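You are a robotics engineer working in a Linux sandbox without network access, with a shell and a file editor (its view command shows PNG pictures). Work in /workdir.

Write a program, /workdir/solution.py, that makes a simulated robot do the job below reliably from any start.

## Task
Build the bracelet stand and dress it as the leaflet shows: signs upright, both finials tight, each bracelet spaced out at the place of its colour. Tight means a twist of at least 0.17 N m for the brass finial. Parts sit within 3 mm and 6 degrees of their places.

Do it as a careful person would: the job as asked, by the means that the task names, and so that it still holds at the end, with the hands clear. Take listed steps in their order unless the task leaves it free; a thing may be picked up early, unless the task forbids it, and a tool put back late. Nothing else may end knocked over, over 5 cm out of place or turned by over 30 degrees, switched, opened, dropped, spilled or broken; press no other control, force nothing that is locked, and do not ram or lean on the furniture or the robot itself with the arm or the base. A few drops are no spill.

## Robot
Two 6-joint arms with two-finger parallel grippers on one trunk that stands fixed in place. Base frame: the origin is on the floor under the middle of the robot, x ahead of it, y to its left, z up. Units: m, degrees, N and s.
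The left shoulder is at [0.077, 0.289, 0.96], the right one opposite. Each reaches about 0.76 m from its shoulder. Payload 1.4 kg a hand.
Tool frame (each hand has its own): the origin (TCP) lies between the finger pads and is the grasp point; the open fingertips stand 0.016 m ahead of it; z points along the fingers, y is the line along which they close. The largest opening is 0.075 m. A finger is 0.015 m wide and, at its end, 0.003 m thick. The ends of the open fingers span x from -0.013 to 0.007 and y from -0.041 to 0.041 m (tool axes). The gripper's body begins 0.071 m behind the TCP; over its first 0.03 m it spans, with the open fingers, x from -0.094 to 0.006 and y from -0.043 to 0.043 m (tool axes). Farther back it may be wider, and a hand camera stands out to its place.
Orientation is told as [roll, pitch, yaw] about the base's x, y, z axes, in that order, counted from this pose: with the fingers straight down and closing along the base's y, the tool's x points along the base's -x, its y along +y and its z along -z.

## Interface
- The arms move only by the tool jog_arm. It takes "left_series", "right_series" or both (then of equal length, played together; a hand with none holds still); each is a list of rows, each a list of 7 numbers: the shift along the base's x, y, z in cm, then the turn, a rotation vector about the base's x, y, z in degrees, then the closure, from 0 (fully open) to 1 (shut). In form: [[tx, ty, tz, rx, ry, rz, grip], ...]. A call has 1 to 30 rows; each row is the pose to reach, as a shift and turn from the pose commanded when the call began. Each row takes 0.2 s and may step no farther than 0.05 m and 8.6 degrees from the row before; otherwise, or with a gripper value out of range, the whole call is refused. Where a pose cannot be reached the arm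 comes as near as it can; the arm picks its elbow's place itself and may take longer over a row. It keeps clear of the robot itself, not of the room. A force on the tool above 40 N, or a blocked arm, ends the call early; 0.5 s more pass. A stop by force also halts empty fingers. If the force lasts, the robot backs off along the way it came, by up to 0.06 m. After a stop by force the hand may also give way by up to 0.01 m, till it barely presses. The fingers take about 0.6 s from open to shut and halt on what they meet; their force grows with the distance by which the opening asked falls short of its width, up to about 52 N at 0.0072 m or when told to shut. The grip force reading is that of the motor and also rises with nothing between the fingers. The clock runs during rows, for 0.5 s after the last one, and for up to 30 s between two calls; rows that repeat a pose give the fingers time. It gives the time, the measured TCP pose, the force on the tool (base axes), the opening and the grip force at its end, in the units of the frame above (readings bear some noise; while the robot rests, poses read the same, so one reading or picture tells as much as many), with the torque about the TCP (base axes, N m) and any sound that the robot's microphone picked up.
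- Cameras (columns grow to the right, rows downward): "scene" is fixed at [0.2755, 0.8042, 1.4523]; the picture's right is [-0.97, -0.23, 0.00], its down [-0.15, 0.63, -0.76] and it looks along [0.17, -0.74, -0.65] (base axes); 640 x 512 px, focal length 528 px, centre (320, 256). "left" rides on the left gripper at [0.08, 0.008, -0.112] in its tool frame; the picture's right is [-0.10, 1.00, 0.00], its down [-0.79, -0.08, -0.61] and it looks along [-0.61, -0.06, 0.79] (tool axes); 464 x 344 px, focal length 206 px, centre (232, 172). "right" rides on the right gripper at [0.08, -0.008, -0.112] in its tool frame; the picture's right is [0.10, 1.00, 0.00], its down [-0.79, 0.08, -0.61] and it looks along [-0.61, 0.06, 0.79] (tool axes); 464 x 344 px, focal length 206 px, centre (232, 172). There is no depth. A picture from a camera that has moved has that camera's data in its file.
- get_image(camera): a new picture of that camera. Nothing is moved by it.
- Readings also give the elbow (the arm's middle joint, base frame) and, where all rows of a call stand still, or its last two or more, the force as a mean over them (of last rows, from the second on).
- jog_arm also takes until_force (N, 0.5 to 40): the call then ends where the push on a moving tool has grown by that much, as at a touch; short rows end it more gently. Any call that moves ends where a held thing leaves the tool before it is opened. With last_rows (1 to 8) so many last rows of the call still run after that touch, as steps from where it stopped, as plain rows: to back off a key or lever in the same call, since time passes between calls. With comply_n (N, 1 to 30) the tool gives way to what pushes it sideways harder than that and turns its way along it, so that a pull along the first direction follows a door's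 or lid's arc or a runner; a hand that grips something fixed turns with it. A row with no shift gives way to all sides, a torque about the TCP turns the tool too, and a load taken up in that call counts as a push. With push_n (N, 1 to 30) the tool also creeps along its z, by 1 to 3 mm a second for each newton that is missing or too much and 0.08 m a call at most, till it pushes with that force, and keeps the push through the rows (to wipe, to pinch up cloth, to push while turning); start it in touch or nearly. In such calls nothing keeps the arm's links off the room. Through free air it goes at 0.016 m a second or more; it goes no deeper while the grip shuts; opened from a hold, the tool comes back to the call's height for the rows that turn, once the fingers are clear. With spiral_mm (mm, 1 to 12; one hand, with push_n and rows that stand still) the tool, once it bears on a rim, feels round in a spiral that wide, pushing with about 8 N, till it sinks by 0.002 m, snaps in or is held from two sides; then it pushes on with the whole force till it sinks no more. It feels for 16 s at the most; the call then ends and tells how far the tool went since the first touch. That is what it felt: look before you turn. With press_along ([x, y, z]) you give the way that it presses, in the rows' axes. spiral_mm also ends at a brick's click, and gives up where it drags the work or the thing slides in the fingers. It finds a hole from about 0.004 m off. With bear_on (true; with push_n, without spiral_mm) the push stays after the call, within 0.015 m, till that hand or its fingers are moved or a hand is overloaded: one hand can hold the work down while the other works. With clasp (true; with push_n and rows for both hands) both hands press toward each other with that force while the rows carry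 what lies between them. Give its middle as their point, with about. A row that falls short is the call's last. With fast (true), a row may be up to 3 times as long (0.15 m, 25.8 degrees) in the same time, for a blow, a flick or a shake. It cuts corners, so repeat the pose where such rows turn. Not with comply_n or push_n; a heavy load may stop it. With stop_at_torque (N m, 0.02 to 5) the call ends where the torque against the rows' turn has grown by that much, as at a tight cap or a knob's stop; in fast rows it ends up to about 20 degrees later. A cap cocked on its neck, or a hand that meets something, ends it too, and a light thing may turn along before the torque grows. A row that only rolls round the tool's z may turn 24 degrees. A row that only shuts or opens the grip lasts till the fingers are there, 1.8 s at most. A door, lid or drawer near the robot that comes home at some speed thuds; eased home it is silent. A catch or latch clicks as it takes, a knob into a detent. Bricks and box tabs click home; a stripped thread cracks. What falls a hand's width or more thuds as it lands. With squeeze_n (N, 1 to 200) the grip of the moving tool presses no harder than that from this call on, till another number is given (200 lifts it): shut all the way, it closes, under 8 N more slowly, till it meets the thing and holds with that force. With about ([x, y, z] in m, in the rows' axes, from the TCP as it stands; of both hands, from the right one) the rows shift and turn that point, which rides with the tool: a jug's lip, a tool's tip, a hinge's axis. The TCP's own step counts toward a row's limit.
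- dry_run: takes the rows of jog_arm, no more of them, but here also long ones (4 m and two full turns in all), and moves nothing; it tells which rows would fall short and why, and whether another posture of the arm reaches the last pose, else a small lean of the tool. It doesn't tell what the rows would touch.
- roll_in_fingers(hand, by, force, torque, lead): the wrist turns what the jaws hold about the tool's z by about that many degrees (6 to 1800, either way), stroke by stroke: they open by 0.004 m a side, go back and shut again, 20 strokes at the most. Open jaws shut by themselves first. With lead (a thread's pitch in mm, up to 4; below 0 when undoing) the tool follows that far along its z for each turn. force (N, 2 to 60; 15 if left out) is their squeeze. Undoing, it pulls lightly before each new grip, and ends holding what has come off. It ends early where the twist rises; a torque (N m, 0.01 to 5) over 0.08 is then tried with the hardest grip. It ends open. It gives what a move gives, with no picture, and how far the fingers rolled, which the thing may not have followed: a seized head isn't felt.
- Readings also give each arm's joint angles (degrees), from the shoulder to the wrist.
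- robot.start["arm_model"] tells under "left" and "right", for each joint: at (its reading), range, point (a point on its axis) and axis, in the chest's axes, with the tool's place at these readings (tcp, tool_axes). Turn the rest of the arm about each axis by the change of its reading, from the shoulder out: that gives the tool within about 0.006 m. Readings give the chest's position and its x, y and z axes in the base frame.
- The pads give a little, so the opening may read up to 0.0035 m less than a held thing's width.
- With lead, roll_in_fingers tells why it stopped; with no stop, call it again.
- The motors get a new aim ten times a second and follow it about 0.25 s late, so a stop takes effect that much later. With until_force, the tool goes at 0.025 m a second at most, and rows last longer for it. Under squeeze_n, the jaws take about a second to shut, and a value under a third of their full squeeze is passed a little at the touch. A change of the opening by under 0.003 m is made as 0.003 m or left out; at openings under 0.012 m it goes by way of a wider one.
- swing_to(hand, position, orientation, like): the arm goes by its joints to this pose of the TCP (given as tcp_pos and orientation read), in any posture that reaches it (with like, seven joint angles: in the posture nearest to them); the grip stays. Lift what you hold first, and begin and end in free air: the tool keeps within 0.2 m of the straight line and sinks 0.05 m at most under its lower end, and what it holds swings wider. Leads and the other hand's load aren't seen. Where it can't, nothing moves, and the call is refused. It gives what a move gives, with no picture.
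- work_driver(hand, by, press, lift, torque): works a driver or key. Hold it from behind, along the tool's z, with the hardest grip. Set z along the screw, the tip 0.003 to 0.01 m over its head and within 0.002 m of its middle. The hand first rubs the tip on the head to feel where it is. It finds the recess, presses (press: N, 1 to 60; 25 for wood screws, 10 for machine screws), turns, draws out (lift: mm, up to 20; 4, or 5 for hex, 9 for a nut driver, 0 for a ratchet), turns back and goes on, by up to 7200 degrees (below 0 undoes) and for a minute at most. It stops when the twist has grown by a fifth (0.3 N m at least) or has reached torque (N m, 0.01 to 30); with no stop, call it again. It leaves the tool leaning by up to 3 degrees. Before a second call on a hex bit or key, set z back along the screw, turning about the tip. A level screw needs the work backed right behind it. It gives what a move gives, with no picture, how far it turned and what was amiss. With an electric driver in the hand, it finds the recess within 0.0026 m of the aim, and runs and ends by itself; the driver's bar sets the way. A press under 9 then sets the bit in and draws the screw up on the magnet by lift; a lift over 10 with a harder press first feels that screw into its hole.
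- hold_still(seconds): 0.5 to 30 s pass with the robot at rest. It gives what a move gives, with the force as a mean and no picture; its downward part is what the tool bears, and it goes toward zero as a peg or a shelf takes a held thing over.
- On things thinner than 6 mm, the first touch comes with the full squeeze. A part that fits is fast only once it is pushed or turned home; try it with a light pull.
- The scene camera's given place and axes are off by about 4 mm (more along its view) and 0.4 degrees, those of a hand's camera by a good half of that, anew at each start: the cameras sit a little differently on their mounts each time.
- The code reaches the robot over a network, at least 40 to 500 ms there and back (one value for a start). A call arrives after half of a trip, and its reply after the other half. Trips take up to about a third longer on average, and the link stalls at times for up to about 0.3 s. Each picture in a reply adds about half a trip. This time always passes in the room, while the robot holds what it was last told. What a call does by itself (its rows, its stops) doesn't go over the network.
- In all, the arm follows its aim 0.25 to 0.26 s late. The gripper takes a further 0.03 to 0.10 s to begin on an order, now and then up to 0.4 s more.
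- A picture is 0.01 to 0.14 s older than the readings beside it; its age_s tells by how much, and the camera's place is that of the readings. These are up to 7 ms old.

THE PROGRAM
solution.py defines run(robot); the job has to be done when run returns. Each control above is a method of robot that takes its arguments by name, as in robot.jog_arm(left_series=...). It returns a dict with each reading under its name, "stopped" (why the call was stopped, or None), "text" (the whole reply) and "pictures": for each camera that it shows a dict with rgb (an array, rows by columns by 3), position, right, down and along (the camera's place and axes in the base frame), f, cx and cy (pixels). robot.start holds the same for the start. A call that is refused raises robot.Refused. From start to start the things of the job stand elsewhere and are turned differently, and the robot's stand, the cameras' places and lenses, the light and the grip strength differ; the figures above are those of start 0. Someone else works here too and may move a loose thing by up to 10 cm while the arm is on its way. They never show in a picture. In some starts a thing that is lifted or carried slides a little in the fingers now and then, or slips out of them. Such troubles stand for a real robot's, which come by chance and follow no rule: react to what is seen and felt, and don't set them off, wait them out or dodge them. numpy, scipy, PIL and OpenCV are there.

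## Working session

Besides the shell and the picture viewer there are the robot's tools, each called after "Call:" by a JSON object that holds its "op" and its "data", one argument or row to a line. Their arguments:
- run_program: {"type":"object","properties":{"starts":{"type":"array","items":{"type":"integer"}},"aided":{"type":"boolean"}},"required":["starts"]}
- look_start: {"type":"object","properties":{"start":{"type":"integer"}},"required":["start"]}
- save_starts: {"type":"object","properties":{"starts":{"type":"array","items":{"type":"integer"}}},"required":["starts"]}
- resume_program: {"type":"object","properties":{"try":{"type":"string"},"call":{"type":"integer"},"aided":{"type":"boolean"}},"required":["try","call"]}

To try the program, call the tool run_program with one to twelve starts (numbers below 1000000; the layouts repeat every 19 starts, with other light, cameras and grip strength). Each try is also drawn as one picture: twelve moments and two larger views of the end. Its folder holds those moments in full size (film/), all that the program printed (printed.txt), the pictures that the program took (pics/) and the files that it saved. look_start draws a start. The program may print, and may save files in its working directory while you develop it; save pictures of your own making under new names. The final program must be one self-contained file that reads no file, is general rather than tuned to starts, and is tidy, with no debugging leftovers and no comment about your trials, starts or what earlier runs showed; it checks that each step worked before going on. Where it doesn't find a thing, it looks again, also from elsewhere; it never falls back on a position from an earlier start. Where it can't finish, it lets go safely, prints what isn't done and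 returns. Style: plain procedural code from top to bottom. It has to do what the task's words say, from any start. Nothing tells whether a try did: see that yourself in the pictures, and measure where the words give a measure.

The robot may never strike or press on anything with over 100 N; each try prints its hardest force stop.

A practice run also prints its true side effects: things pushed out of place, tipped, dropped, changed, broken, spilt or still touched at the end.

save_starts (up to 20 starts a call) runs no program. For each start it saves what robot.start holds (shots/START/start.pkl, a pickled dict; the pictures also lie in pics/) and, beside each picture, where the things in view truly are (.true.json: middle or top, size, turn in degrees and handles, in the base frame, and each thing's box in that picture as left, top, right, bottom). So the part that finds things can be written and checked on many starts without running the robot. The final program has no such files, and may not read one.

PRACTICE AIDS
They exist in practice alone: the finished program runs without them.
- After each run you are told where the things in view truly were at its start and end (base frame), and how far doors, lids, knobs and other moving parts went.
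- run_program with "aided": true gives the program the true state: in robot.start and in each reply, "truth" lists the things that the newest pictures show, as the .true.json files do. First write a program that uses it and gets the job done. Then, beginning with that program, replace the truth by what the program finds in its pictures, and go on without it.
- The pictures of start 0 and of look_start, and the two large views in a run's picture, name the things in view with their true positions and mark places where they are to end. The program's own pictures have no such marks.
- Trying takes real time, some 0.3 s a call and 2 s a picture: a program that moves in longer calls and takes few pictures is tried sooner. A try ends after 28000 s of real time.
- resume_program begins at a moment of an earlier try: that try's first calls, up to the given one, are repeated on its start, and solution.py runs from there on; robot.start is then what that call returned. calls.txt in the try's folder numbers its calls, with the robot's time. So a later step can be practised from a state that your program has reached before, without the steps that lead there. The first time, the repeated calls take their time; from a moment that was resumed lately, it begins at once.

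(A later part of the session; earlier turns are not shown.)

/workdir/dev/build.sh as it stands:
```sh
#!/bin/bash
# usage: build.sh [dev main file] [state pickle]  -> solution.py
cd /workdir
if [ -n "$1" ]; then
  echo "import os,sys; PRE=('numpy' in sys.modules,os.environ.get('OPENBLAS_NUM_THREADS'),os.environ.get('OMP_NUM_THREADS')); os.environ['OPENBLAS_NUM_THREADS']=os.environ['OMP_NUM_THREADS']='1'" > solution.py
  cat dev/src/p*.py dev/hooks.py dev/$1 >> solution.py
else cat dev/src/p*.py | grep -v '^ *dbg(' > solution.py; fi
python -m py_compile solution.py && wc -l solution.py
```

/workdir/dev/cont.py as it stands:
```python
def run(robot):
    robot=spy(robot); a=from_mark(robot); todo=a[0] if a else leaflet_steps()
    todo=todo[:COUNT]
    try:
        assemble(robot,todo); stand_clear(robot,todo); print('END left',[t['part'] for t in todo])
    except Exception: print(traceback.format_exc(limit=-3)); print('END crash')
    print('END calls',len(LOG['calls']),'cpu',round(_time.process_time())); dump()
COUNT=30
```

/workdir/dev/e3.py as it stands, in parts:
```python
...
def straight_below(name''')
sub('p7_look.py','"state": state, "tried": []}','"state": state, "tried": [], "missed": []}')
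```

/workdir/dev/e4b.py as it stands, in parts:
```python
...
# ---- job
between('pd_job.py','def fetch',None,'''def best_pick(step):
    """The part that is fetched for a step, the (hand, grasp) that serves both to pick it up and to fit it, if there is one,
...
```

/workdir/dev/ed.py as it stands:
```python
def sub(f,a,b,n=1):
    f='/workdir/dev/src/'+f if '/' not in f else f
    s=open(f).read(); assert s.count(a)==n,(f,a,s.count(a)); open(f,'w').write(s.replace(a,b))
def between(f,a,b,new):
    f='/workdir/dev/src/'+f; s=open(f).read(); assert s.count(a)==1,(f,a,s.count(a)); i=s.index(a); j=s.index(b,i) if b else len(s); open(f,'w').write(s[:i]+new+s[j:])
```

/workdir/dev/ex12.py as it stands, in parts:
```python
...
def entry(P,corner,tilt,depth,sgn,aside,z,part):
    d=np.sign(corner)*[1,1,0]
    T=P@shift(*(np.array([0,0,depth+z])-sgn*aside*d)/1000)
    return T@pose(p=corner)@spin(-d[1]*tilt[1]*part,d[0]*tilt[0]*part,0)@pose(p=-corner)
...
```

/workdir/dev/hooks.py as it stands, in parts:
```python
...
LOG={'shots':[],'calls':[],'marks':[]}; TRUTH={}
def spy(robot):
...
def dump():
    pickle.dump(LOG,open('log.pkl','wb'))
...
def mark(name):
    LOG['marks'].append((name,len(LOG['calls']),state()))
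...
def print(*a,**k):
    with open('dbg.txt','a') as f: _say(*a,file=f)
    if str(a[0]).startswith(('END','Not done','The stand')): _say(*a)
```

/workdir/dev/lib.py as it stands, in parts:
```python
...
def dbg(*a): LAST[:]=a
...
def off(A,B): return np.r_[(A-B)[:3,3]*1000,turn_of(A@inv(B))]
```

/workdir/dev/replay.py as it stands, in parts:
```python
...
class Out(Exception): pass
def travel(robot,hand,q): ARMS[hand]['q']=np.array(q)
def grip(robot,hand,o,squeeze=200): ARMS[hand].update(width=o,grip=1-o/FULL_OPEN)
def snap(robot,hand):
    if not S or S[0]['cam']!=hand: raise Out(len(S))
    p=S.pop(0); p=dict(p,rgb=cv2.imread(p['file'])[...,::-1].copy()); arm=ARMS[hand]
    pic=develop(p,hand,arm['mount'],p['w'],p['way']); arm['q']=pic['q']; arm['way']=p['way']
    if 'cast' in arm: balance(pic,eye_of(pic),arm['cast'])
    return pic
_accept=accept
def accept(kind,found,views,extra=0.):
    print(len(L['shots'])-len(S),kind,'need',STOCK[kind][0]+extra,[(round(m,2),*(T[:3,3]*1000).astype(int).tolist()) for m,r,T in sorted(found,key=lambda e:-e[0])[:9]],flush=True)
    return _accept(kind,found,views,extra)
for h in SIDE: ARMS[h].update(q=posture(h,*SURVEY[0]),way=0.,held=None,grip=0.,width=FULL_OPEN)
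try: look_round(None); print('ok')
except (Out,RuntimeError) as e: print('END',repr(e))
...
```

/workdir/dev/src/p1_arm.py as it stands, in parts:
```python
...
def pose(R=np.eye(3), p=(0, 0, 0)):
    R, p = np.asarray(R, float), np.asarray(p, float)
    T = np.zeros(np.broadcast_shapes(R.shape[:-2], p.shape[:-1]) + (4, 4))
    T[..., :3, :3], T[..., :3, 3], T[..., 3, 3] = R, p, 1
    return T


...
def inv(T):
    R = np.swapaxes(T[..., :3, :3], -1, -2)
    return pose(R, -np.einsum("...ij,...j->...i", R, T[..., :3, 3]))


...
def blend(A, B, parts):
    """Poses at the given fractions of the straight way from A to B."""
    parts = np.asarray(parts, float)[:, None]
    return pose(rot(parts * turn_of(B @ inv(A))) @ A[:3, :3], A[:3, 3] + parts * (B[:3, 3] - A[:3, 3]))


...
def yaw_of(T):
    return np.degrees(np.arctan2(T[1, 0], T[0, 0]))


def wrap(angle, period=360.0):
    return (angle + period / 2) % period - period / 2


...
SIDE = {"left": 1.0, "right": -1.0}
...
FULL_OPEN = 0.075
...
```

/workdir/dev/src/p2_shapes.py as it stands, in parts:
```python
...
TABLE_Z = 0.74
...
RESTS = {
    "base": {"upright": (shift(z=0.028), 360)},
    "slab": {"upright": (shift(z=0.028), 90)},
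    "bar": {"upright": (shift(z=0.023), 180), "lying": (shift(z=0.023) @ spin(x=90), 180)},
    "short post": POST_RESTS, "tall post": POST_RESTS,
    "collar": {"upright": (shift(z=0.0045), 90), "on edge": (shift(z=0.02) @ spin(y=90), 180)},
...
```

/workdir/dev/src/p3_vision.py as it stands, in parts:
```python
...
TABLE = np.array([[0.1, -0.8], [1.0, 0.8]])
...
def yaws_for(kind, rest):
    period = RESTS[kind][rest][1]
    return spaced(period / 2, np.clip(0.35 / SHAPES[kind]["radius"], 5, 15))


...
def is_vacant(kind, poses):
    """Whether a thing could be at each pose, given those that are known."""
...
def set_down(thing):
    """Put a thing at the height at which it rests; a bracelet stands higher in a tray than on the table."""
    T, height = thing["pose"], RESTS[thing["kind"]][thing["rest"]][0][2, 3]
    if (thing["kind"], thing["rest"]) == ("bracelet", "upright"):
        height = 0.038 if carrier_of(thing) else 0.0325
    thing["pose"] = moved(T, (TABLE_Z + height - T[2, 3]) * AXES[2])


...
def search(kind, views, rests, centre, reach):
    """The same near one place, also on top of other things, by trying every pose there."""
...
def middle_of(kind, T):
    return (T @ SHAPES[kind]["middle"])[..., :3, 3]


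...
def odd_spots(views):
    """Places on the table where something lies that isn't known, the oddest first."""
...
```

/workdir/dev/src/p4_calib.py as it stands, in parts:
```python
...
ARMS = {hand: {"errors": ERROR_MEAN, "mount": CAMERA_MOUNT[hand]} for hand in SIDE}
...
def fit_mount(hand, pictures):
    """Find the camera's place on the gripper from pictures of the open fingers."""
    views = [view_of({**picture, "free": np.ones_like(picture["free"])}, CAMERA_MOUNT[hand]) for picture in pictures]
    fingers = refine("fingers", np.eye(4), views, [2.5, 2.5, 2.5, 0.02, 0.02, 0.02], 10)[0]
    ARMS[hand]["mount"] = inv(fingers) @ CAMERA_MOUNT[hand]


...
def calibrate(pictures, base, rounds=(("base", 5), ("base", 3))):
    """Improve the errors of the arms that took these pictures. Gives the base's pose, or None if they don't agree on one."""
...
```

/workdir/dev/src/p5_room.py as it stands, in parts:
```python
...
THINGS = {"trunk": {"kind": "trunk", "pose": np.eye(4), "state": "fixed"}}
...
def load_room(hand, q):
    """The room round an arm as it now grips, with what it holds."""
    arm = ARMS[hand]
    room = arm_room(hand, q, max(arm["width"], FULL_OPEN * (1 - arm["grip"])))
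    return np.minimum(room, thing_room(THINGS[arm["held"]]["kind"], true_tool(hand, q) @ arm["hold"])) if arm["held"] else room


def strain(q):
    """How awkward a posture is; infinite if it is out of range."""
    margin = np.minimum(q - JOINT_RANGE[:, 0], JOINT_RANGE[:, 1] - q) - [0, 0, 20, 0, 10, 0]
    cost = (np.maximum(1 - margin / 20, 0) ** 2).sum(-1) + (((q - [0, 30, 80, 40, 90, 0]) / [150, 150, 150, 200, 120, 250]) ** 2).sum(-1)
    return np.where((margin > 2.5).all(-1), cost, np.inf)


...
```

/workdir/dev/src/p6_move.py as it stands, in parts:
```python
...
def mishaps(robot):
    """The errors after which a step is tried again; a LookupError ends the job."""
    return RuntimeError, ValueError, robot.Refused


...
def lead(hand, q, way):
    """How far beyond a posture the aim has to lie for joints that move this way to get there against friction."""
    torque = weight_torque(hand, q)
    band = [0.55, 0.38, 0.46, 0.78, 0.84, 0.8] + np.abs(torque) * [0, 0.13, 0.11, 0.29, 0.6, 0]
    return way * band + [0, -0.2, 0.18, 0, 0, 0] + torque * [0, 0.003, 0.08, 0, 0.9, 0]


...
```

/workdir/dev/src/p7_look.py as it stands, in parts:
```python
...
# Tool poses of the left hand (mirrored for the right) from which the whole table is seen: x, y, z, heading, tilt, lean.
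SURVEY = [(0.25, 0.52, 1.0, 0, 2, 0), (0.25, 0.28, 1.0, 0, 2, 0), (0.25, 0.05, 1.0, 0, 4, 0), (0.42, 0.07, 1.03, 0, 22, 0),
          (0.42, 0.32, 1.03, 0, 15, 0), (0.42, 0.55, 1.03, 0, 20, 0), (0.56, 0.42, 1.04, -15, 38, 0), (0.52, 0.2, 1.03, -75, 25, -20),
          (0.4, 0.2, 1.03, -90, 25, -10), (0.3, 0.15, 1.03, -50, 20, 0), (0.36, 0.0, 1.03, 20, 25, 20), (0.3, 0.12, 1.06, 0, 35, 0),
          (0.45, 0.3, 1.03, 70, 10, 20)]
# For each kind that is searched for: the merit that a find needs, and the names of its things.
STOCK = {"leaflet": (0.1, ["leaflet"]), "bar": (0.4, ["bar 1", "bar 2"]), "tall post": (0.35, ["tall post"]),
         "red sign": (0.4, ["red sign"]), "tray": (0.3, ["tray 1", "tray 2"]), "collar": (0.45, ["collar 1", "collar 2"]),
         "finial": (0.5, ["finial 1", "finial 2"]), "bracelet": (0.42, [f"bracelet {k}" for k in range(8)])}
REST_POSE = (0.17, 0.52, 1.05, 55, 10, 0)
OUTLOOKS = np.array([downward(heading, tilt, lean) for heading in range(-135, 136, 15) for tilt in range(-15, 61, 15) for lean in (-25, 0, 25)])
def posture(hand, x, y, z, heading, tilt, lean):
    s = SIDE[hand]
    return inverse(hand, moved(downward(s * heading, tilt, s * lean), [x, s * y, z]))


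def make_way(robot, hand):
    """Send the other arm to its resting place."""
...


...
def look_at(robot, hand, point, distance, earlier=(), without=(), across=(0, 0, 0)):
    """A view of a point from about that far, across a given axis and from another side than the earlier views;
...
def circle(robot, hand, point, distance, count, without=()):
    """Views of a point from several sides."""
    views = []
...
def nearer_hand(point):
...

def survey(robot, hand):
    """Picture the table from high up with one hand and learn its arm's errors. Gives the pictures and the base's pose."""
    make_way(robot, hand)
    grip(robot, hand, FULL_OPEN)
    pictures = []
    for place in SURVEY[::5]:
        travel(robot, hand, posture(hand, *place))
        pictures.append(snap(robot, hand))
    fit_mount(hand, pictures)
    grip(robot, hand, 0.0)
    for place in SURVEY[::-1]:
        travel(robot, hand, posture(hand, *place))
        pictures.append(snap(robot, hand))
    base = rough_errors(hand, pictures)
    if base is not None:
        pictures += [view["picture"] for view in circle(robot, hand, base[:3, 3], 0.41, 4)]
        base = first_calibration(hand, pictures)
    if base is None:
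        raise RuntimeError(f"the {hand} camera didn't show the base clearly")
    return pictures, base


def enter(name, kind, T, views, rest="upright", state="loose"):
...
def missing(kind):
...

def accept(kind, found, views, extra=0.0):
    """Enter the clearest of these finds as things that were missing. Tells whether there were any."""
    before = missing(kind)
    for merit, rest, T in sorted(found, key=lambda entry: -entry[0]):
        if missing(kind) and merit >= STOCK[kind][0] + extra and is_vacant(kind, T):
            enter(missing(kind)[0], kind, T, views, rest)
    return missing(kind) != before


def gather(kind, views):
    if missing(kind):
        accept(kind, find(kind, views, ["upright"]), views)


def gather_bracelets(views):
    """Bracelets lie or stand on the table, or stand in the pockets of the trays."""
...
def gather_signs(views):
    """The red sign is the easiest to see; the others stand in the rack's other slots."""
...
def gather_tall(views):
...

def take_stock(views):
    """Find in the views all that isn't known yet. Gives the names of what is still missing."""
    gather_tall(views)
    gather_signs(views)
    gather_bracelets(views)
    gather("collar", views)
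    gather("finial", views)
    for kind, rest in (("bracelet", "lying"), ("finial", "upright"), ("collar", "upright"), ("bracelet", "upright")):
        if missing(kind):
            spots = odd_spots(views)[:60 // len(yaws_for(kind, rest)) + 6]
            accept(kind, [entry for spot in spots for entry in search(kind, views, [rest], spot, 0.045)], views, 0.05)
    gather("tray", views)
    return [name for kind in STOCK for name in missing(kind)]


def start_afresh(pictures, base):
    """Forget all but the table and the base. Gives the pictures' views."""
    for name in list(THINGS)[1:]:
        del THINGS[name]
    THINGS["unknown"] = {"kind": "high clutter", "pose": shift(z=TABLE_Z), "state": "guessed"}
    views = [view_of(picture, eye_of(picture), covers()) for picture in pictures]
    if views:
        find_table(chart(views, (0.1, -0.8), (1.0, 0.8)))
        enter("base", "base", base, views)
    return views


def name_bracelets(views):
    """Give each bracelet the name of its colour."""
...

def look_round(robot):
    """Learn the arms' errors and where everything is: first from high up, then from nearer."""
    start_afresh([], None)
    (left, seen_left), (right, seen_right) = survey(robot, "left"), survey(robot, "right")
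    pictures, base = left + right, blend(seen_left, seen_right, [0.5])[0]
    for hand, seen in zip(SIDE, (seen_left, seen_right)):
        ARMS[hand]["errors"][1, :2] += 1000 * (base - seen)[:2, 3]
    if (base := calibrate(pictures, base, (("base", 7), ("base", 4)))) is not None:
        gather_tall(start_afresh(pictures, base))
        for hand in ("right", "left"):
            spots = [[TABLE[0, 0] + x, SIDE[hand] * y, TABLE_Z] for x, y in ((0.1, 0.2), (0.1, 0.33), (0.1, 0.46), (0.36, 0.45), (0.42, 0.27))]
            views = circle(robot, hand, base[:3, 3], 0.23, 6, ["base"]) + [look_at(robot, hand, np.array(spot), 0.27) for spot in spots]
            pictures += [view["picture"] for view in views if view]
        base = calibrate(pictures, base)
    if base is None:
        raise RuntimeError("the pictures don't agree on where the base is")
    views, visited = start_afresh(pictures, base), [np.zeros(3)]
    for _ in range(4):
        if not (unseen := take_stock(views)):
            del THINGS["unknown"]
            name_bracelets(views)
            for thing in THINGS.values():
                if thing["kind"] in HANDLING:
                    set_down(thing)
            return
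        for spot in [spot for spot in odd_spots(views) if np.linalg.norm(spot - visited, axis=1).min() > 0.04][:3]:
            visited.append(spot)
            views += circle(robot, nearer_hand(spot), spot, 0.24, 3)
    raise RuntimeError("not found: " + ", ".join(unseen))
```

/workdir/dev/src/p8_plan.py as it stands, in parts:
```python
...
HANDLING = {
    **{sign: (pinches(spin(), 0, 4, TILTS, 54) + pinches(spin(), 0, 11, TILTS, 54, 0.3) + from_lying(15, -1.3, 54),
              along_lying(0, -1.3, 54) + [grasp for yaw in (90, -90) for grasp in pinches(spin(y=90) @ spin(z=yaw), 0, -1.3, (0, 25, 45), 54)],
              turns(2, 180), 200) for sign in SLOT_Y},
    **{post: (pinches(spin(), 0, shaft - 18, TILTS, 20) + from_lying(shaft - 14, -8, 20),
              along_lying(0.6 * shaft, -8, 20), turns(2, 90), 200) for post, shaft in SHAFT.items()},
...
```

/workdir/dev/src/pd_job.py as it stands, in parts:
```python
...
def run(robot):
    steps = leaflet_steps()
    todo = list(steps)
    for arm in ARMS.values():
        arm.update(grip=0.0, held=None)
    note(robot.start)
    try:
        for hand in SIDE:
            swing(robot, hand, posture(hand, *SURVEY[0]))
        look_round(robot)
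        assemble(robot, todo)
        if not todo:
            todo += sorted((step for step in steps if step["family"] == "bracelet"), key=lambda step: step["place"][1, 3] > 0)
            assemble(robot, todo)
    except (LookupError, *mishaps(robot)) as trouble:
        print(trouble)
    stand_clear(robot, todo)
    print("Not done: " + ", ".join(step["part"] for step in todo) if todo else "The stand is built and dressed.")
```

```bash
cd /workdir/dev; cp -r src /tmp/src_bak12; cat src/p9_carry.py
```

```text
# ---------------------------------------------------------------- picking up and carrying

DOWNWARD = np.array([0.0, 0, -1, 0, 0, 0])
# The ways in which a thing may slide and turn between the pads (mm and degrees; z is down).
SLIDES = np.array([[x, 0, z, 0, turn, 0] for x in range(-9, 10, 3) for z in range(-4, 19, 2) for turn in (-32, -22, -14, -8, -4, 0, 4, 8, 14, 22, 32)])


def holding():
    return next((hand for hand, arm in ARMS.items() if arm["held"]), None)


def held_pose(hand):
    return tool_of(hand) @ ARMS[hand]["hold"]


def carry(robot, hand, P, pace=0.012):
    glide(robot, hand, P @ inv(ARMS[hand]["hold"]), pace)


def press(robot, hand, poses, wrenches, point=(0, 0, 0)):
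    """Lead the held thing through poses while a point of it bears with these forces and torques."""
    postures = joints_for(hand, poses @ inv(ARMS[hand]["hold"]))
    if not np.isfinite(postures).all():
        raise RuntimeError(f"out of the {hand} arm's reach")
    follow(robot, hand, postures, np.array([bearing(hand, q, wrench, put(P, [point])[0]) for q, wrench, P in zip(postures, wrenches, poses)]))


def relax(robot, hand):
    """Stop pressing."""
    q = ARMS[hand]["q"]
    play(robot, hand, np.linspace(ARMS[hand]["aim"], q + lead(hand, q, 0), 4)[1:])


def sink(robot, hand, P, force):
    """Lead the held thing straight down to a pose and press it there. Gives how high (m) above that it stays."""
    start = held_pose(hand)
    parts = np.r_[eased(gap(start, P)[0], 0, 0.006), 1, 1]
    press(robot, hand, blend(start, P, parts), force * np.clip(3 * parts - 2, 0.3, 1)[:, None] * DOWNWARD)
    dbg("sunk", off(held_pose(hand), P))
    return (held_pose(hand) - P)[2, 3]


def view_with_load(hand, picture, *without):
    """The view of a picture just taken, in which what the hand holds covers its part."""
    held = ARMS[hand]["held"]
    load = [(THINGS[held]["kind"], held_pose(hand))] if held and held not in without else []
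    return view_of(picture, eye_of(picture), covers(*without) + load)


def glance(robot, hand, *without):
    return view_with_load(hand, snap(robot, hand), *without)


def see_hold(hand, picture):
    """Check how the held thing sits in the fingers, and note it if it has slid, which is mostly downward."""
    if has_lost(hand):
        raise RuntimeError("it has left the fingers")
    arm, views, down = ARMS[hand], [view_of(picture, camera_on(hand))], -tool_of(hand)[2, :3]
    kind, hold, pad = THINGS[arm["held"]]["kind"], arm["hold"], pose(rot([0, np.degrees(np.arctan2(down[0], down[2])), 0]), PAD[0])
    costs = np.array([0.025, 0, 0.004, 0, 0.006 + 0.006 * (0.03 / SHAPES[kind]["radius"]) ** 2, 0])
    likely = np.argsort(np.abs(SLIDES) @ costs - sum(likeness(kind, pad @ nudge(SLIDES) @ inv(pad) @ hold, views, 60)))
    guesses = pad @ nudge(np.vstack([np.arange(0, 17, 4)[:, None] * np.eye(6)[2], SLIDES[likely[:4]]])) @ inv(pad) @ hold
    fits = np.array([hold] + [refine(kind, T, views, [1, 0.3, 2.5, 0.4, 1.5, 1], 4, pad)[0] for T in guesses])
    slides = inv(pad) @ fits @ inv(hold) @ pad
    slides = np.c_[1000 * slides[:, :3, 3], turn_of(slides)]
    merits = [closeness(kind, T, views) for T in fits] - np.abs(slides) @ costs - np.minimum(np.arange(len(fits)), 2) * 0.07
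    best = np.argmax(merits)
    dbg("hold", slides[best], merits[best], merits[0], arm["width"])
    arm["hold"] = fits[best]
    if slides[best, 2] > 4 or abs(slides[best, 4]) > 6:
        arm["grasp"] = (inv(arm["hold"]), *arm["grasp"][1:])


def misses_at(name, T):
    """How often a thing was sought in vain at about this pose."""
    return sum(np.linalg.norm(place - middle_of(THINGS[name]["kind"], T)) < 0.012 for place in THINGS[name]["missed"])


def give_up_place(name):
    """Count a thing as lost from where it was taken to be."""
    thing = THINGS[name]
    thing["state"] = "guessed"
    thing["missed"].append(middle_of(thing["kind"], thing["pose"]))


def take(robot, name, key, station, out=LIFT):
    """Pick a thing up. Tells whether that worked; if not, the thing counts as lost."""
    hand, (_, P, back, (G, width, _)) = key[0], station
    thing, arm, opening = THINGS[name], ARMS[hand], min(width + 0.02, FULL_OPEN)
    thing["tried"].append(key)
    dbg("take", name, key, P[:3, 3], "tool z", (P @ G)[:3, 2])
    make_way(robot, hand)
    grip(robot, hand, opening)
    travel(robot, hand, joints_for(hand, moved(P @ G, back)))
    for part in (0.4, 0.0):
        seen, merit = track(thing["kind"], P, [glance(robot, hand, name)], [2.5, 2.5, 0.7, 0.3, 0.3, 3])
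        dbg("seen", off(seen, P), merit)
        if merit < 0.18 - 0.08 * misses_at(name, P):
            break
        P = seen
        glide(robot, hand, moved(P @ G, part * back - 0.0007 * UP))
    else:
        if thing["rest"] != "upright" and (high := (tool_of(hand) - P @ G)[2, 3]) > 0.0005:
            glide(robot, hand, moved(P @ G, -(0.002 + high) * UP), 0.004)
        dbg("at", err(hand, P @ G))
        grip(robot, hand, 0.0, HANDLING[thing["kind"]][3])
        dbg("width", arm["width"], width)
        if abs(arm["width"] - width) < min(0.004, 0.6 * width):
            hold = pose(inv(G)[:3, :3], np.where([1, 0, 1], (inv(tool_of(hand)) @ P)[:3, 3], inv(G)[:3, 3]))
            arm["held"], arm["hold"], arm["grasp"], thing["state"] = name, hold, station[3], "held"
            glide(robot, hand, moved(tool_of(hand), out))
            see_hold(hand, snap(robot, hand))
            return True
        grip(robot, hand, opening)
    give_up_place(name)
    glide(robot, hand, moved(P @ G, back))
    return False


def relocate(name, P, state):
    """Note the new pose of a thing, and of the parts that ride on it."""
    for rider in riders(name):
        THINGS[rider]["pose"] = P @ inv(THINGS[name]["pose"]) @ THINGS[rider]["pose"]
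    THINGS[name].update(pose=P, state=state)


def let_go(robot, hand, P, back, spare, state):
    """Open the fingers on a thing that is at this pose, and draw them back."""
    arm = ARMS[hand]
    relax(robot, hand)
    relocate(arm["held"], P, state)
    arm["held"] = None
    grip(robot, hand, arm["width"] + spare)
    glide(robot, hand, moved(tool_of(hand), back))


def hook_for(name, way):
    """Where shut fingertips go to push a thing this way: into it if it lies open, else behind it."""
    thing = THINGS[name]
    points, middle = put(thing["pose"], SHAPES[thing["kind"]]["edges"][:, :3]), middle_of(thing["kind"], thing["pose"])
    ahead = {("collar", "upright"): -0.003, ("bracelet", "lying"): 0.012}.get((thing["kind"], thing["rest"]), ((points - middle) @ way).min() - 0.014)
    place = middle + ahead * way
    return np.r_[place[:2], floor_at(place[None])]


def plan_push(name, step):
    """For each hand that can push a thing by a step: the cost, the hand and the tool's way down, along and up."""
    tools = np.array([downward(heading, tilt) @ spin(z=roll) for heading in range(-120, 121, 15)
                      for tilt in (-30, -15, 0, 15, 30, 45, 52, 58) for roll in (-105, -90, -45, 0, 45, 90, 105)])
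    tips = put(tools, np.vstack([FINGER_POINTS[:6, :3], FINGER_POINTS[:6, :3] * [1, -1, 1]]))
    tools = moved(tools, np.c_[-tips.mean(1)[:, :2], 0.002 - tips[..., 2].min(1)])
    pull, along, plans = step + 0.012 * unit(step), [name, *riders(name)], []
    close = ["table", *set(supports(name)[len(HOLDERS):]) - set(along)]
    ways = moved(tools[:, None], hook_for(name, unit(step)) + np.array([LIFT, LIFT / 2, 0 * step, pull / 2, pull, pull + LIFT]))
    for hand in SIDE:
        q = joints_for(hand, ways)
        costs = strain(q).max(1)
        for k in np.argsort(costs)[:min(60, np.isfinite(costs).sum())]:
            room = min(arm_room(hand, q[k, :3], 0.0, [name], close).min(), arm_room(hand, q[k, 3:], 0.0, along, close).min())
            if room > 0.004 and arm_room(hand, q[k, 2], 0.0) > -0.004:
                plans.append((costs[k] + 60 * max(0.015 - room, 0), hand, ways[k]))
                break
    return plans


def push(robot, name, hand, tools, step):
    """Push a thing along the tool's way. Tells whether it was there to be pushed; either way it has to be looked for."""
    thing = THINGS[name]
    dbg("push", name, hand, thing["pose"][:2, 3], step, tools[0][:3, 2])
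    make_way(robot, hand)
    grip(robot, hand, 0.0)
    travel(robot, hand, joints_for(hand, tools[0]))
    seen, merit = track(thing["kind"], thing["pose"], [glance(robot, hand, name)], [2.5, 2.5, 0.7, 0.3, 0.3, 3])
    dbg("seen", off(seen, thing["pose"]), merit)
    thing["state"] = "guessed"
    if merit > 0.18:
        for T, lower in zip(tools[[1, 2, 4, 5]], (0, 0.004, 0.005, 0)):
            glide(robot, hand, moved(T, (seen - thing["pose"])[:3, 3] * [1, 1, 0] - lower * UP), 0.006)
            dbg("pushing", err(hand, T))
        relocate(name, moved(thing["pose"], step), "guessed")
    return merit > 0.18


def is_clear_way(name, step):
    """Whether a thing can slide by a step without running into another or off the table."""
    points = put(line(THINGS[name]["pose"], step, 8), SHAPES[THINGS[name]["kind"]]["edges"][:300, :3])
    room = room_round(points, 0.0, [name, "table", *riders(name)])
    return room.min() >= min(room[0] - 0.003, 0.006) and on_table(points[-1], 0.015).all()


def plan_rake(name, keep_clear):
    """The hand, the tool's way and the step by which a thing is pushed to where it can be picked up."""
    thing, plans = THINGS[name], []
    outline = put(thing["pose"], SHAPES[thing["kind"]]["edges"][:60, :3])
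    for step in [length * way for length in (0.05, 0.08, 0.13) for way in turns(2, 15)[:, :3, 0]]:
        floor = hook_for(name, unit(step))[2]
        if is_clear_way(name, step) and floor < outline[:, 2].max() - 0.003:
            aside = sweep_room(keep_clear, outline + step).min() > 0.01
            picks = stations_later(name, moved(thing["pose"], step), grasps_of(name), keep_clear) if aside else {}
            if picks or thing["rest"] == "leaning" or floor > TABLE_Z:
                later = min([pick[0] for pick in picks.values()], default=5) + RANDOM.random()
                plans += [(cost + later, hand, tools, step) for cost, hand, tools in plan_push(name, step)]
    if not plans:
        give_up_place(name)
        raise RuntimeError("the " + name + " is out of reach")
    return min(plans, key=lambda plan: plan[0])[1:]


def rake(robot, name, keep_clear):
    """Push a thing that no grasp can take to a better place."""
    if push(robot, name, *plan_rake(name, keep_clear)):
        THINGS[name]["rest"] = None


def park(robot, name, wanted, keep_clear):
    """Put a thing elsewhere on the table, so that one of the wanted grasps can take it."""
    holder = holding()
    picks = {(holder, 0): (0, None, None, ARMS[holder]["grasp"])} if holder else picks_of(name, grasps_of(name))
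    if not picks:
        return rake(robot, name, keep_clear)
    (hand, g), (_, P, back, _), rest = plan_parking(name, picks, wanted, keep_clear)
    dbg("park", name, hand, g, rest, P[:2, 3])
    if holder or take(robot, name, (hand, g), picks[hand, g]):
        travel(robot, hand, joints_for(hand, moved(P, LIFT) @ inv(ARMS[hand]["hold"])))
        see_hold(hand, snap(robot, hand))
        carry(robot, hand, moved(P, -0.003 * UP), 0.006)
        dbg("down", off(held_pose(hand), P))
        THINGS[name]["rest"] = rest
        let_go(robot, hand, moved(P, (held_pose(hand) - P)[:3, 3] * [1, 1, 0]), back, 0.02, "loose" if rest else "guessed")


# ---------------------------------------------------------------- finding lost things

# The merit of a find at which the search for a thing ends.
SURELY = 0.48


def caught(name, views):
    """The likeliest pose of a thing that has dropped straight into a slot or onto a post, or that hangs somewhere on a bar."""
    kind, start = THINGS[name]["kind"], THINGS[name]["pose"]
    poses = line(start, min(TABLE_Z - put(start, SHAPES[kind]["edges"][:, :3])[:, 2].min(), 0) * UP, 60)
    for bar in [THINGS[other]["pose"] for other in built() if THINGS[other]["kind"] == "bar" and kind == "bracelet"]:
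        hanging = line(moved(bar @ shift(x=-0.122), -SAG), 0.244 * bar[:3, 0], 123)
        poses = np.vstack([poses, hanging[is_vacant(kind, hanging)]])
    T = poses[np.argmax(sum(likeness(kind, poses, best_views(views, start, 8))))]
    T, merit = settle_on(kind, T, best_views(views, T), [3] * 6)
    return merit, "caught", T


def could_lie(name, rest, T):
    """Whether a thing could be at a pose: over the table and, if it leans, touching something that it isn't sunk into."""
    kind = THINGS[name]["kind"]
    room = thing_room(kind, T, [name, "tray 1", "tray 2"]) if rest == "leaning" else 0.0
    borne = room < 0.006 or thing_room(kind, T, [name]) < 0.006
    sunk = min(room, put(T, SHAPES[kind]["edges"][:, :3])[:, 2].min() - TABLE_Z) < -0.005
    return on_table(middle_of(kind, T), -0.01) and borne and not sunk


def close_views(robot, name, T, count):
    kind = THINGS[name]["kind"]
    return circle(robot, nearer_hand(middle_of(kind, T)), middle_of(kind, T), 0.19 + 0.5 * SHAPES[kind]["radius"], count)


def inspect(robot, name, rest, T, views):
    """Look at a possible find from near by. Gives its merit, the way it lies and its pose."""
    kind = THINGS[name]["kind"]
    centre = middle_of(kind, T)
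    views += close_views(robot, name, T, 3)
    near = best_views(views, pose(p=centre))
    fits = search(kind, near, RESTS[kind], centre, 0.02)
    if kind != "base":
        starts = [T] + [fit[2] for fit in sorted(fits, key=lambda fit: -fit[0])[:2]]
        fits += [(merit, "leaning", T) for T, merit in [fit_freely(kind, T, near) for T in starts]]
    if rest == "caught":
        fits.append(caught(name, near))
    dbg("   fits", *[f"{fit[1]} {fit[0]:.2f}" for fit in sorted(fits, key=lambda fit: -fit[0])[:4]])
    fits = [fit for fit in fits if could_lie(name, *fit[1:])]
    merit, rest, T = max(fits, key=lambda fit: fit[0] + 0.06 * (fit[1] in RESTS[kind]), default=(0, rest, T))
    if kind == "bracelet":
        hues = hues_of(T, near)
        merit -= max(hues.values()) - hues[name.split()[0]]
    if kind in SLOT_Y and rest in ("lying", "leaning"):
        T = print_up(T, near)
    return merit - 0.06 * misses_at(name, T), rest, T


def overlook(robot):
    """Views of the whole table from high up."""
    views = []
    for hand in SIDE:
        make_way(robot, hand)
        for place in SURVEY:
            if load_room(hand, posture(hand, *place)) > 0.02:
                travel(robot, hand, posture(hand, *place))
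                views.append(glance(robot, hand))
    return views


def find_again(robot, name):
    """Look for a lost thing: where it last lay, then round that place, then all over the table."""
    thing, kind = THINGS[name], THINGS[name]["kind"]
    centre, finds = np.r_[middle_of(kind, thing["pose"])[:2], TABLE_Z + 0.02], []
    if views := close_views(robot, name, thing["pose"], 3 * bool(thing["rest"])):
        T, merit = track(kind, thing["pose"], views, [3, 3, 0.7, 0.3, 0.3, 4], trust=0.02)
        dbg("stayed", name, off(T, thing["pose"]), merit)
        if merit > 0.4 + 0.25 * (kind == "base") - 0.15 * (gap(T, thing["pose"])[0] < 0.003) + 0.08 * max(misses_at(name, T) - 1, 0):
            return relocate(name, T, "loose")
    views += circle(robot, nearer_hand(centre), centre, 0.32, 3)
    for stage in ("near", "everywhere", "odd spots"):
        if stage == "near":
            found = search(kind, views, RESTS[kind], centre, 0.13) + ([caught(name, views)] if views and kind != "base" else [])
        elif stage == "everywhere":
            views += overlook(robot)
            found = find(kind, views, RESTS[kind]) + search(kind, views, RESTS[kind], THINGS["base"]["pose"][:3, 3], 0.14)
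        else:
            found = [(0.3, "leaning", moved(spin(), spot)) for spot in odd_spots(views)[:4]]
        fresh = lambda T: all(np.linalg.norm(middle_of(kind, T) - middle_of(kind, find[2])) > 0.025 for find in finds)
        budget = len(finds) + 3
        for merit, rest, T in sorted(found, key=lambda entry: -entry[0]):
            if merit > 0.2 and fresh(T) and on_table(middle_of(kind, T), -0.01) and len(finds) < budget and max([find[0] for find in finds], default=0) < SURELY:
                finds.append(inspect(robot, name, rest, T, views))
                dbg("candidate", name, merit, rest, middle_of(kind, T), "->", *finds[-1][:2], middle_of(kind, finds[-1][2]))
        if max([find[0] for find in finds], default=0) >= SURELY:
            break
    merit, rest, T = max(finds, key=lambda find: find[0], default=(0, None, None))
    if merit < 0.33:
        raise LookupError("the " + name + " is nowhere to be seen")
    thing["rest"] = rest
    relocate(name, T, "loose")
    dbg("FOUND", name)


def is_all_known():
    return all(thing["state"] != "guessed" for thing in THINGS.values())


def has_lost(hand):
    return ARMS[hand]["width"] < 0.0012


def recover(robot, searching=True):
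    """Note a thing that has left the fingers, let go of what is gripped but not carried, and look for all that is lost."""
    for hand, arm in ARMS.items():
        if arm["held"] == "base":
            let_go(robot, hand, on_plan(plan_of(held_pose(hand))), LIFT, 0.014, "guessed")
        elif arm["held"] and has_lost(hand):
            dbg("LOST", arm["held"], held_pose(hand)[:3, 3])
            THINGS[arm["held"]].update(pose=held_pose(hand), rest=None, state="guessed")
            arm["held"] = None
        elif not arm["held"] and arm["grip"] == 1 and arm["width"] > 0.005:
            grip(robot, hand, arm["width"] + 0.016)
    for name in [name for name, thing in THINGS.items() if thing["state"] == "guessed" and searching]:
        find_again(robot, name)
```

```bash
cd /workdir/dev; export OMP_NUM_THREADS=1 OPENBLAS_NUM_THREADS=1; python - <<'E'
from ed import *
f='p7_look.py'
sub(f,'''REST_POSE = (''','''# Finds that aren't clear enough: their share of the needed merit, the kind, the way it lies and the pose.
LEADS = []
REST_POSE = (''')
between(f,'def survey(robot, hand):','    base = rough_errors','''def survey(robot, hand, aside):
    """Picture the table from high up with one hand, that far aside from the usual poses, and learn its arm's errors.
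    Gives the pictures and the base's pose."""
    make_way(robot, hand)
    grip(robot, hand, FULL_OPEN)
    pictures, postures = [], np.array([posture(hand, *place) for place in SURVEY + aside])
    postures = postures[np.isfinite(strain(postures))]
    for q in postures[::5]:
        travel(robot, hand, q)
        pictures.append(snap(robot, hand))
    fit_mount(hand, pictures)
    grip(robot, hand, 0.0)
    for q in postures[::-1]:
        travel(robot, hand, q)
        pictures.append(snap(robot, hand))
''')
between(f,'def accept(','def gather(','''def accept(kind, found, views, extra=0.0):
    """Enter the clearest of these finds as things that were missing, and keep the doubtful ones as leads.
    Tells whether any was entered."""
    before, needed = missing(kind), STOCK[kind][0]
    for merit, rest, T in sorted(found, key=lambda entry: -entry[0]):
        if missing(kind) and merit > needed / 2 and is_vacant(kind, T):
            if merit >= needed + extra:
                enter(missing(kind)[0], kind, T, views, rest)
            else:
                LEADS.append((merit / needed, kind, rest, T))
    return missing(kind) != before


''')
between(f,'def take_stock(','def start_afresh','''def gather_all(views):
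    gather_tall(views)
    gather_signs(views)
    gather_bracelets(views)
    gather("collar", views)
    gather("finial", views)
    for kind, rest in (("bracelet", "lying"), ("finial", "upright"), ("collar", "upright"), ("bracelet", "upright")):
        if missing(kind):
            spots = odd_spots(views)[:60 // len(yaws_for(kind, rest)) + 6]
            accept(kind, [entry for spot in spots for entry in search(kind, views, [rest], spot, 0.045)], views, 0.05)
    gather("tray", views)


def follow_up(robot, views, kinds, visited, leniency):
    """Look from near by at the best leads, and then at the places where something unknown lies."""
    leads = [(middle_of(kind, T), kind, rest) for _, kind, rest, T in sorted(LEADS, key=lambda lead: -lead[0])]
    for places in (leads, [(spot, None, None) for spot in odd_spots(views)]):
        limit = len(visited) + 3
        for spot, kind, rest in places:
            fresh = all(np.linalg.norm(spot - other) > 0.03 for other in visited)
            if fresh and len(visited) < limit and any(map(missing, [kind] if kind else kinds)):
                visited.append(spot)
                near = circle(robot, nearer_hand(spot), spot, 0.24, 3) or circle(robot, nearer_hand(spot), spot, 0.4, 3)
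                views += near
                dbg("follow", kind, rest, spot, len(near))
                if kind and near:
                    accept(kind, search(kind, views, [rest], spot, 0.03), views, -leniency)


def take_stock(robot, views, gatherer, kinds):
    """Gather things of these kinds from the views, and take more views as long as any is missing."""
    visited = []
    for leniency in (0, 0, 0, 0.06, 0.12):
        LEADS.clear()
        gatherer(views)
        if not any(map(missing, kinds)):
            return
        follow_up(robot, views, kinds, [] if leniency else visited, leniency)
    gatherer(views)
    if unseen := [name for kind in kinds for name in missing(kind)]:
        raise RuntimeError("not found: " + ", ".join(unseen))


''')
between(f,'def look_round(',None,'''def agreed(base):
    if base is None:
        raise RuntimeError("the pictures don't agree on where the base is")
    return base


def look_round(robot, aside):
    """Learn the arms' errors and where everything is: first from high up, then from nearer."""
    start_afresh([], None)
    (left, seen_left), (right, seen_right) = survey(robot, "left", aside), survey(robot, "right", aside)
    base = blend(seen_left, seen_right, [0.5])[0]
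    for hand, seen in zip(SIDE, (seen_left, seen_right)):
        ARMS[hand]["errors"][1, :2] += 1000 * (base - seen)[:2, 3]
    base = agreed(calibrate(left + right, base, (("base", 7), ("base", 4))))
    views = start_afresh(left + right, base)
    take_stock(robot, views, gather_tall, ["leaflet", "bar", "tall post"])
    for hand in ("right", "left"):
        spots = [[TABLE[0, 0] + x, SIDE[hand] * y, TABLE_Z] for x, y in ((0.1, 0.2), (0.1, 0.33), (0.1, 0.46), (0.36, 0.45), (0.42, 0.27))]
        views += circle(robot, hand, base[:3, 3], 0.23, 6, ["base"]) + [look_at(robot, hand, np.array(spot), 0.27) for spot in spots]
    pictures = [view["picture"] for view in views if view]
    views = start_afresh(pictures, agreed(calibrate(pictures, base)))
    take_stock(robot, views, gather_all, STOCK)
    del THINGS["unknown"]
    name_bracelets(views)
    for thing in THINGS.values():
        if thing["kind"] in HANDLING:
            set_down(thing)


def get_bearings(robot):
    """Look round, and again from other places if that doesn't show everything."""
    for aside in np.array([[0, 0, 0, 0, 0, 0], [0.02, -0.03, 0, -8, 2, 5], [-0.01, 0.03, 0.01, 8, 0, -5]]):
        try:
            return look_round(robot, aside)
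        except mishaps(robot) as trouble:
            print(trouble)
        for hand in SIDE:
            make_way(robot, hand)
    raise LookupError("the things on the table can't be made out")
''')
sub(f,'''SURVEY = [(0.25, 0.52, 1.0, 0, 2, 0), (0.25, 0.28, 1.0, 0, 2, 0), (0.25, 0.05, 1.0, 0, 4, 0), (0.42, 0.07, 1.03, 0, 22, 0),
          (0.42, 0.32, 1.03, 0, 15, 0), (0.42, 0.55, 1.03, 0, 20, 0), (0.56, 0.42, 1.04, -15, 38, 0), (0.52, 0.2, 1.03, -75, 25, -20),
          (0.4, 0.2, 1.03, -90, 25, -10), (0.3, 0.15, 1.03, -50, 20, 0), (0.36, 0.0, 1.03, 20, 25, 20), (0.3, 0.12, 1.06, 0, 35, 0),
          (0.45, 0.3, 1.03, 70, 10, 20)]''','''SURVEY = np.array([(0.25, 0.52, 1.0, 0, 2, 0), (0.25, 0.28, 1.0, 0, 2, 0), (0.25, 0.05, 1.0, 0, 4, 0), (0.42, 0.07, 1.03, 0, 22, 0),
                   (0.42, 0.32, 1.03, 0, 15, 0), (0.42, 0.55, 1.03, 0, 20, 0), (0.56, 0.42, 1.04, -15, 38, 0),
                   (0.52, 0.2, 1.03, -75, 25, -20), (0.4, 0.2, 1.03, -90, 25, -10), (0.3, 0.15, 1.03, -50, 20, 0),
                   (0.36, 0.0, 1.03, 20, 25, 20), (0.3, 0.12, 1.06, 0, 35, 0), (0.45, 0.3, 1.03, 70, 10, 20)])''')
sub('pd_job.py','        look_round(robot)\n','        get_bearings(robot)\n')
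sub('/workdir/dev/replay.py','look_round(None)','look_round(None,np.zeros(6))')
sub('/workdir/dev/replay.py',"    if not S or S[0]['cam']!=hand: raise Out(len(S))","    if not S or S[0]['cam']!=hand: raise Out(len(S))")
E
grep -n "look_round\|take_stock" -r src skip.py cont.py hooks.py; cat skip.py
cat > t_aside.py <<'E'
from lib import *
start_afresh([],None)
for h in SIDE: ARMS[h].update(held=None,grip=0.,width=FULL_OPEN,way=0.)
for aside in np.array([[0, 0, 0, 0, 0, 0], [0.02, -0.03, 0, -8, 2, 5], [-0.01, 0.03, 0.01, 8, 0, -5]]):
    for h in SIDE:
        q=np.array([posture(h,*p) for p in SURVEY+aside]); print(h,strain(q).round(1),(load_room(h,q)*1000).round())
E
python t_aside.py
```

```text
src/p7_look.py:199:def take_stock(robot, views, gatherer, kinds):
src/p7_look.py:239:def look_round(robot, aside):
src/p7_look.py:248:    take_stock(robot, views, gather_tall, ["leaflet", "bar", "tall post"])
src/p7_look.py:254:    take_stock(robot, views, gather_all, STOCK)
src/p7_look.py:266:            return look_round(robot, aside)
skip.py:3:    global look_round
skip.py:5:    def look_round(robot):
hooks.py:77:    """state after look_round for starts 0-18, recognised by the arms' first readings"""
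_run=run
def run(robot):
    global look_round
    robot=spy(robot)
    def look_round(robot):
        s=skip_look(robot)
        if CHANCE: inject(CHANCE,s+SEED)
    try: _run(robot)
    except Exception: print(traceback.format_exc(limit=-4)); print('END crash')
    print('END calls',len(LOG['calls']),'cpu',round(_time.process_time())); dump()
CHANCE,SEED=0,0
left [0.5 0.5 0.5 0.3 0.2 0.7 0.1 0.1 0.2 0.1 0.2 0.3 0.1] [40. 40. 40. 40. 40. 40. 40. 40. 40. 40. 40. 40. 40.]
right [0.5 0.5 0.5 0.3 0.2 0.7 0.1 0.1 0.2 0.1 0.2 0.3 0.1] [40. 40. 40. 40. 40. 40. 40. 40. 40. 40. 40. 40. 40.]
left [0.7 0.3 0.3 0.2 0.2 inf inf 0.2 0.7 0.1 0.1 0.2 0.1] [40. 40. 40. 40. 40. 40. 40. 40. 40. 40. 40. 40. 40.]
right [0.7 0.3 0.3 0.2 0.2 inf inf 0.2 0.7 0.1 0.1 0.2 0.1] [40. 40. 40. 40. 40. 40. 40. 40. 40. 40. 40. 40. 40.]
left [0.5 0.7 1.  0.7 0.3 0.6 0.1 0.1 0.2 0.2 0.2 0.5 0.2] [40. 40. 40. 40. 40. 40. 40. 40. 40. 40. 40. 40. 40.]
right [0.5 0.7 1.  0.7 0.3 0.6 0.1 0.1 0.2 0.2 0.2 0.5 0.2] [40. 40. 40. 40. 40. 40. 40. 40. 40. 40. 40. 40. 40.]
```

```bash
cd /workdir/dev; export OMP_NUM_THREADS=1 OPENBLAS_NUM_THREADS=1; python - <<'E'
from ed import *
sub('p7_look.py','[0.02, -0.03, 0, -8, 2, 5]','[-0.015, -0.03, 0, -8, 2, 5]')
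sub('/workdir/dev/t_aside.py','[0.02, -0.03, 0, -8, 2, 5]','[-0.015, -0.03, 0, -8, 2, 5]')
sub('/workdir/dev/skip.py','global look_round','global get_bearings')
sub('/workdir/dev/skip.py','def look_round','def get_bearings')
E
python t_aside.py | sed -n 3p
cat > lookonly.py <<'E'
_run=run
def run(robot):
    global assemble,stand_clear,accept
    robot=spy(robot); _accept=accept
    def accept(kind,found,views,extra=0.):
        before=set(THINGS); r=_accept(kind,found,views,extra)
        for n in set(THINGS)-before: print('ACC',len(LOG['shots']),n,'%.2f need %.2f'%([m for m,_,T in found if T is THINGS[n]['pose']][0],STOCK[kind][0]+extra))
        return r
    def assemble(robot,todo):
        mark('world')
    def stand_clear(*a): pass
    try: _run(robot)
    except Exception: print(traceback.format_exc(limit=-4)); print("END crash")
    print('END calls',len(LOG['calls']),'cpu',round(_time.process_time())); dump()
E
cat > cmpw.py <<'E'
"""cmpw.py RUN: compare the first mark's world with the stored one of the same layout"""
from lib import *
Ws=pickle.load(open('worlds.pkl','rb'))
for d in sorted(glob.glob('/workdir/runs/%03d_start*'%int(sys.argv[1]))):
    s=int(d.split('start')[1]); L=pickle.load(open(d+'/log.pkl','rb')); txt=open(d+'/dbg.txt').read().split('\n')
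    if not L['marks']: print(s,'NO WORLD',txt[-4:]); continue
    M=L['marks'][0][2]['things']; W=Ws[s%19][2]['things']; D=M['base']['pose']@inv(W['base']['pose']); o=[]
    for n,t in M.items():
        if n in('trunk','base'): continue
        c=[w for m,w in W.items() if (m==n if 'bracelet' in n or 'sign' in n else w['kind']==t['kind'])]
        e,w=min(((np.linalg.norm((t['pose']-D@w['pose'])[:2,3])*1000,w) for w in c),key=lambda e:e[0])
        per=RESTS[t['kind']][t['rest']][1] if t['kind'] in RESTS else 180
        a=abs(wrap(yaw_of(t['pose']@inv(D@w['pose'])),per)) if per>1 else 0
        if e>(40 if n=='leaflet' else 5) or a>7 or w['rest']!=t['rest']: o.append('%s %.0fmm %.0f°%s'%(n,e,a,'' if w['rest']==t['rest'] else ' REST'))
    low=[l[4:] for l in txt if l.startswith('ACC') and float(l.split()[-3])-float(l.split()[-1])<.04]
    print(s,s%19,'shots',len([p for p in L['shots'] if p['call']<L['marks'][0][1]]),'base',off(M['base']['pose'],W['base']['pose'])[[0,1,5]].round(1),o,'follow',sum('follow' in l for l in txt),low,[l for l in txt if 'camera' in l or 'agree' in l or 'not found' in l])
E
grep -n "def wrap" -A3 src/p1_arm.py; ./build.sh lookonly.py; python cmpw.py 58
```

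```text
left [0.7 0.4 0.3 0.1 0.1 0.7 0.1 0.1 0.5 0.2 0.2 0.3 0.1] [40. 40. 40. 40. 40. 40. 40. 40. 40. 40. 40. 40. 40.]
72:def wrap(angle, period=360.0):
73-    return (angle + period / 2) % period - period / 2
74-
75-
2827 solution.py
21 NO WORLD ['not found: bracelet 7', 'Not done: black sign, red sign, cream sign, tall post, short post, collar, collar, bar, bar, finial, finial, yellow bracelet, teal bracelet, purple bracelet, orange bracelet, white bracelet, red bracelet, blue bracelet, green bracelet', 'END calls 215 cpu 143', '']
22 NO WORLD ['not found: tall post', 'Not done: black sign, red sign, cream sign, tall post, short post, collar, collar, bar, bar, finial, finial, yellow bracelet, teal bracelet, purple bracelet, orange bracelet, white bracelet, red bracelet, blue bracelet, green bracelet', 'END calls 156 cpu 78', '']
23 4 shots 62 base [0.9 0.6 0. ] [] follow 0 [] []
24 5 shots 62 base [ 0.9  0.2 -0. ] [] follow 0 [] []
32 13 shots 61 base [-0.4  0.   0. ] ['leaflet 104mm 1°', 'tray 1 23mm 0°'] follow 0 [] []
33 14 shots 62 base [-0.5 -0.1 -0. ] ['tray 2 5mm 0°'] follow 0 [] []
37 18 shots 61 base [-0.4 -0.6  0.1] [] follow 0 [] []
```

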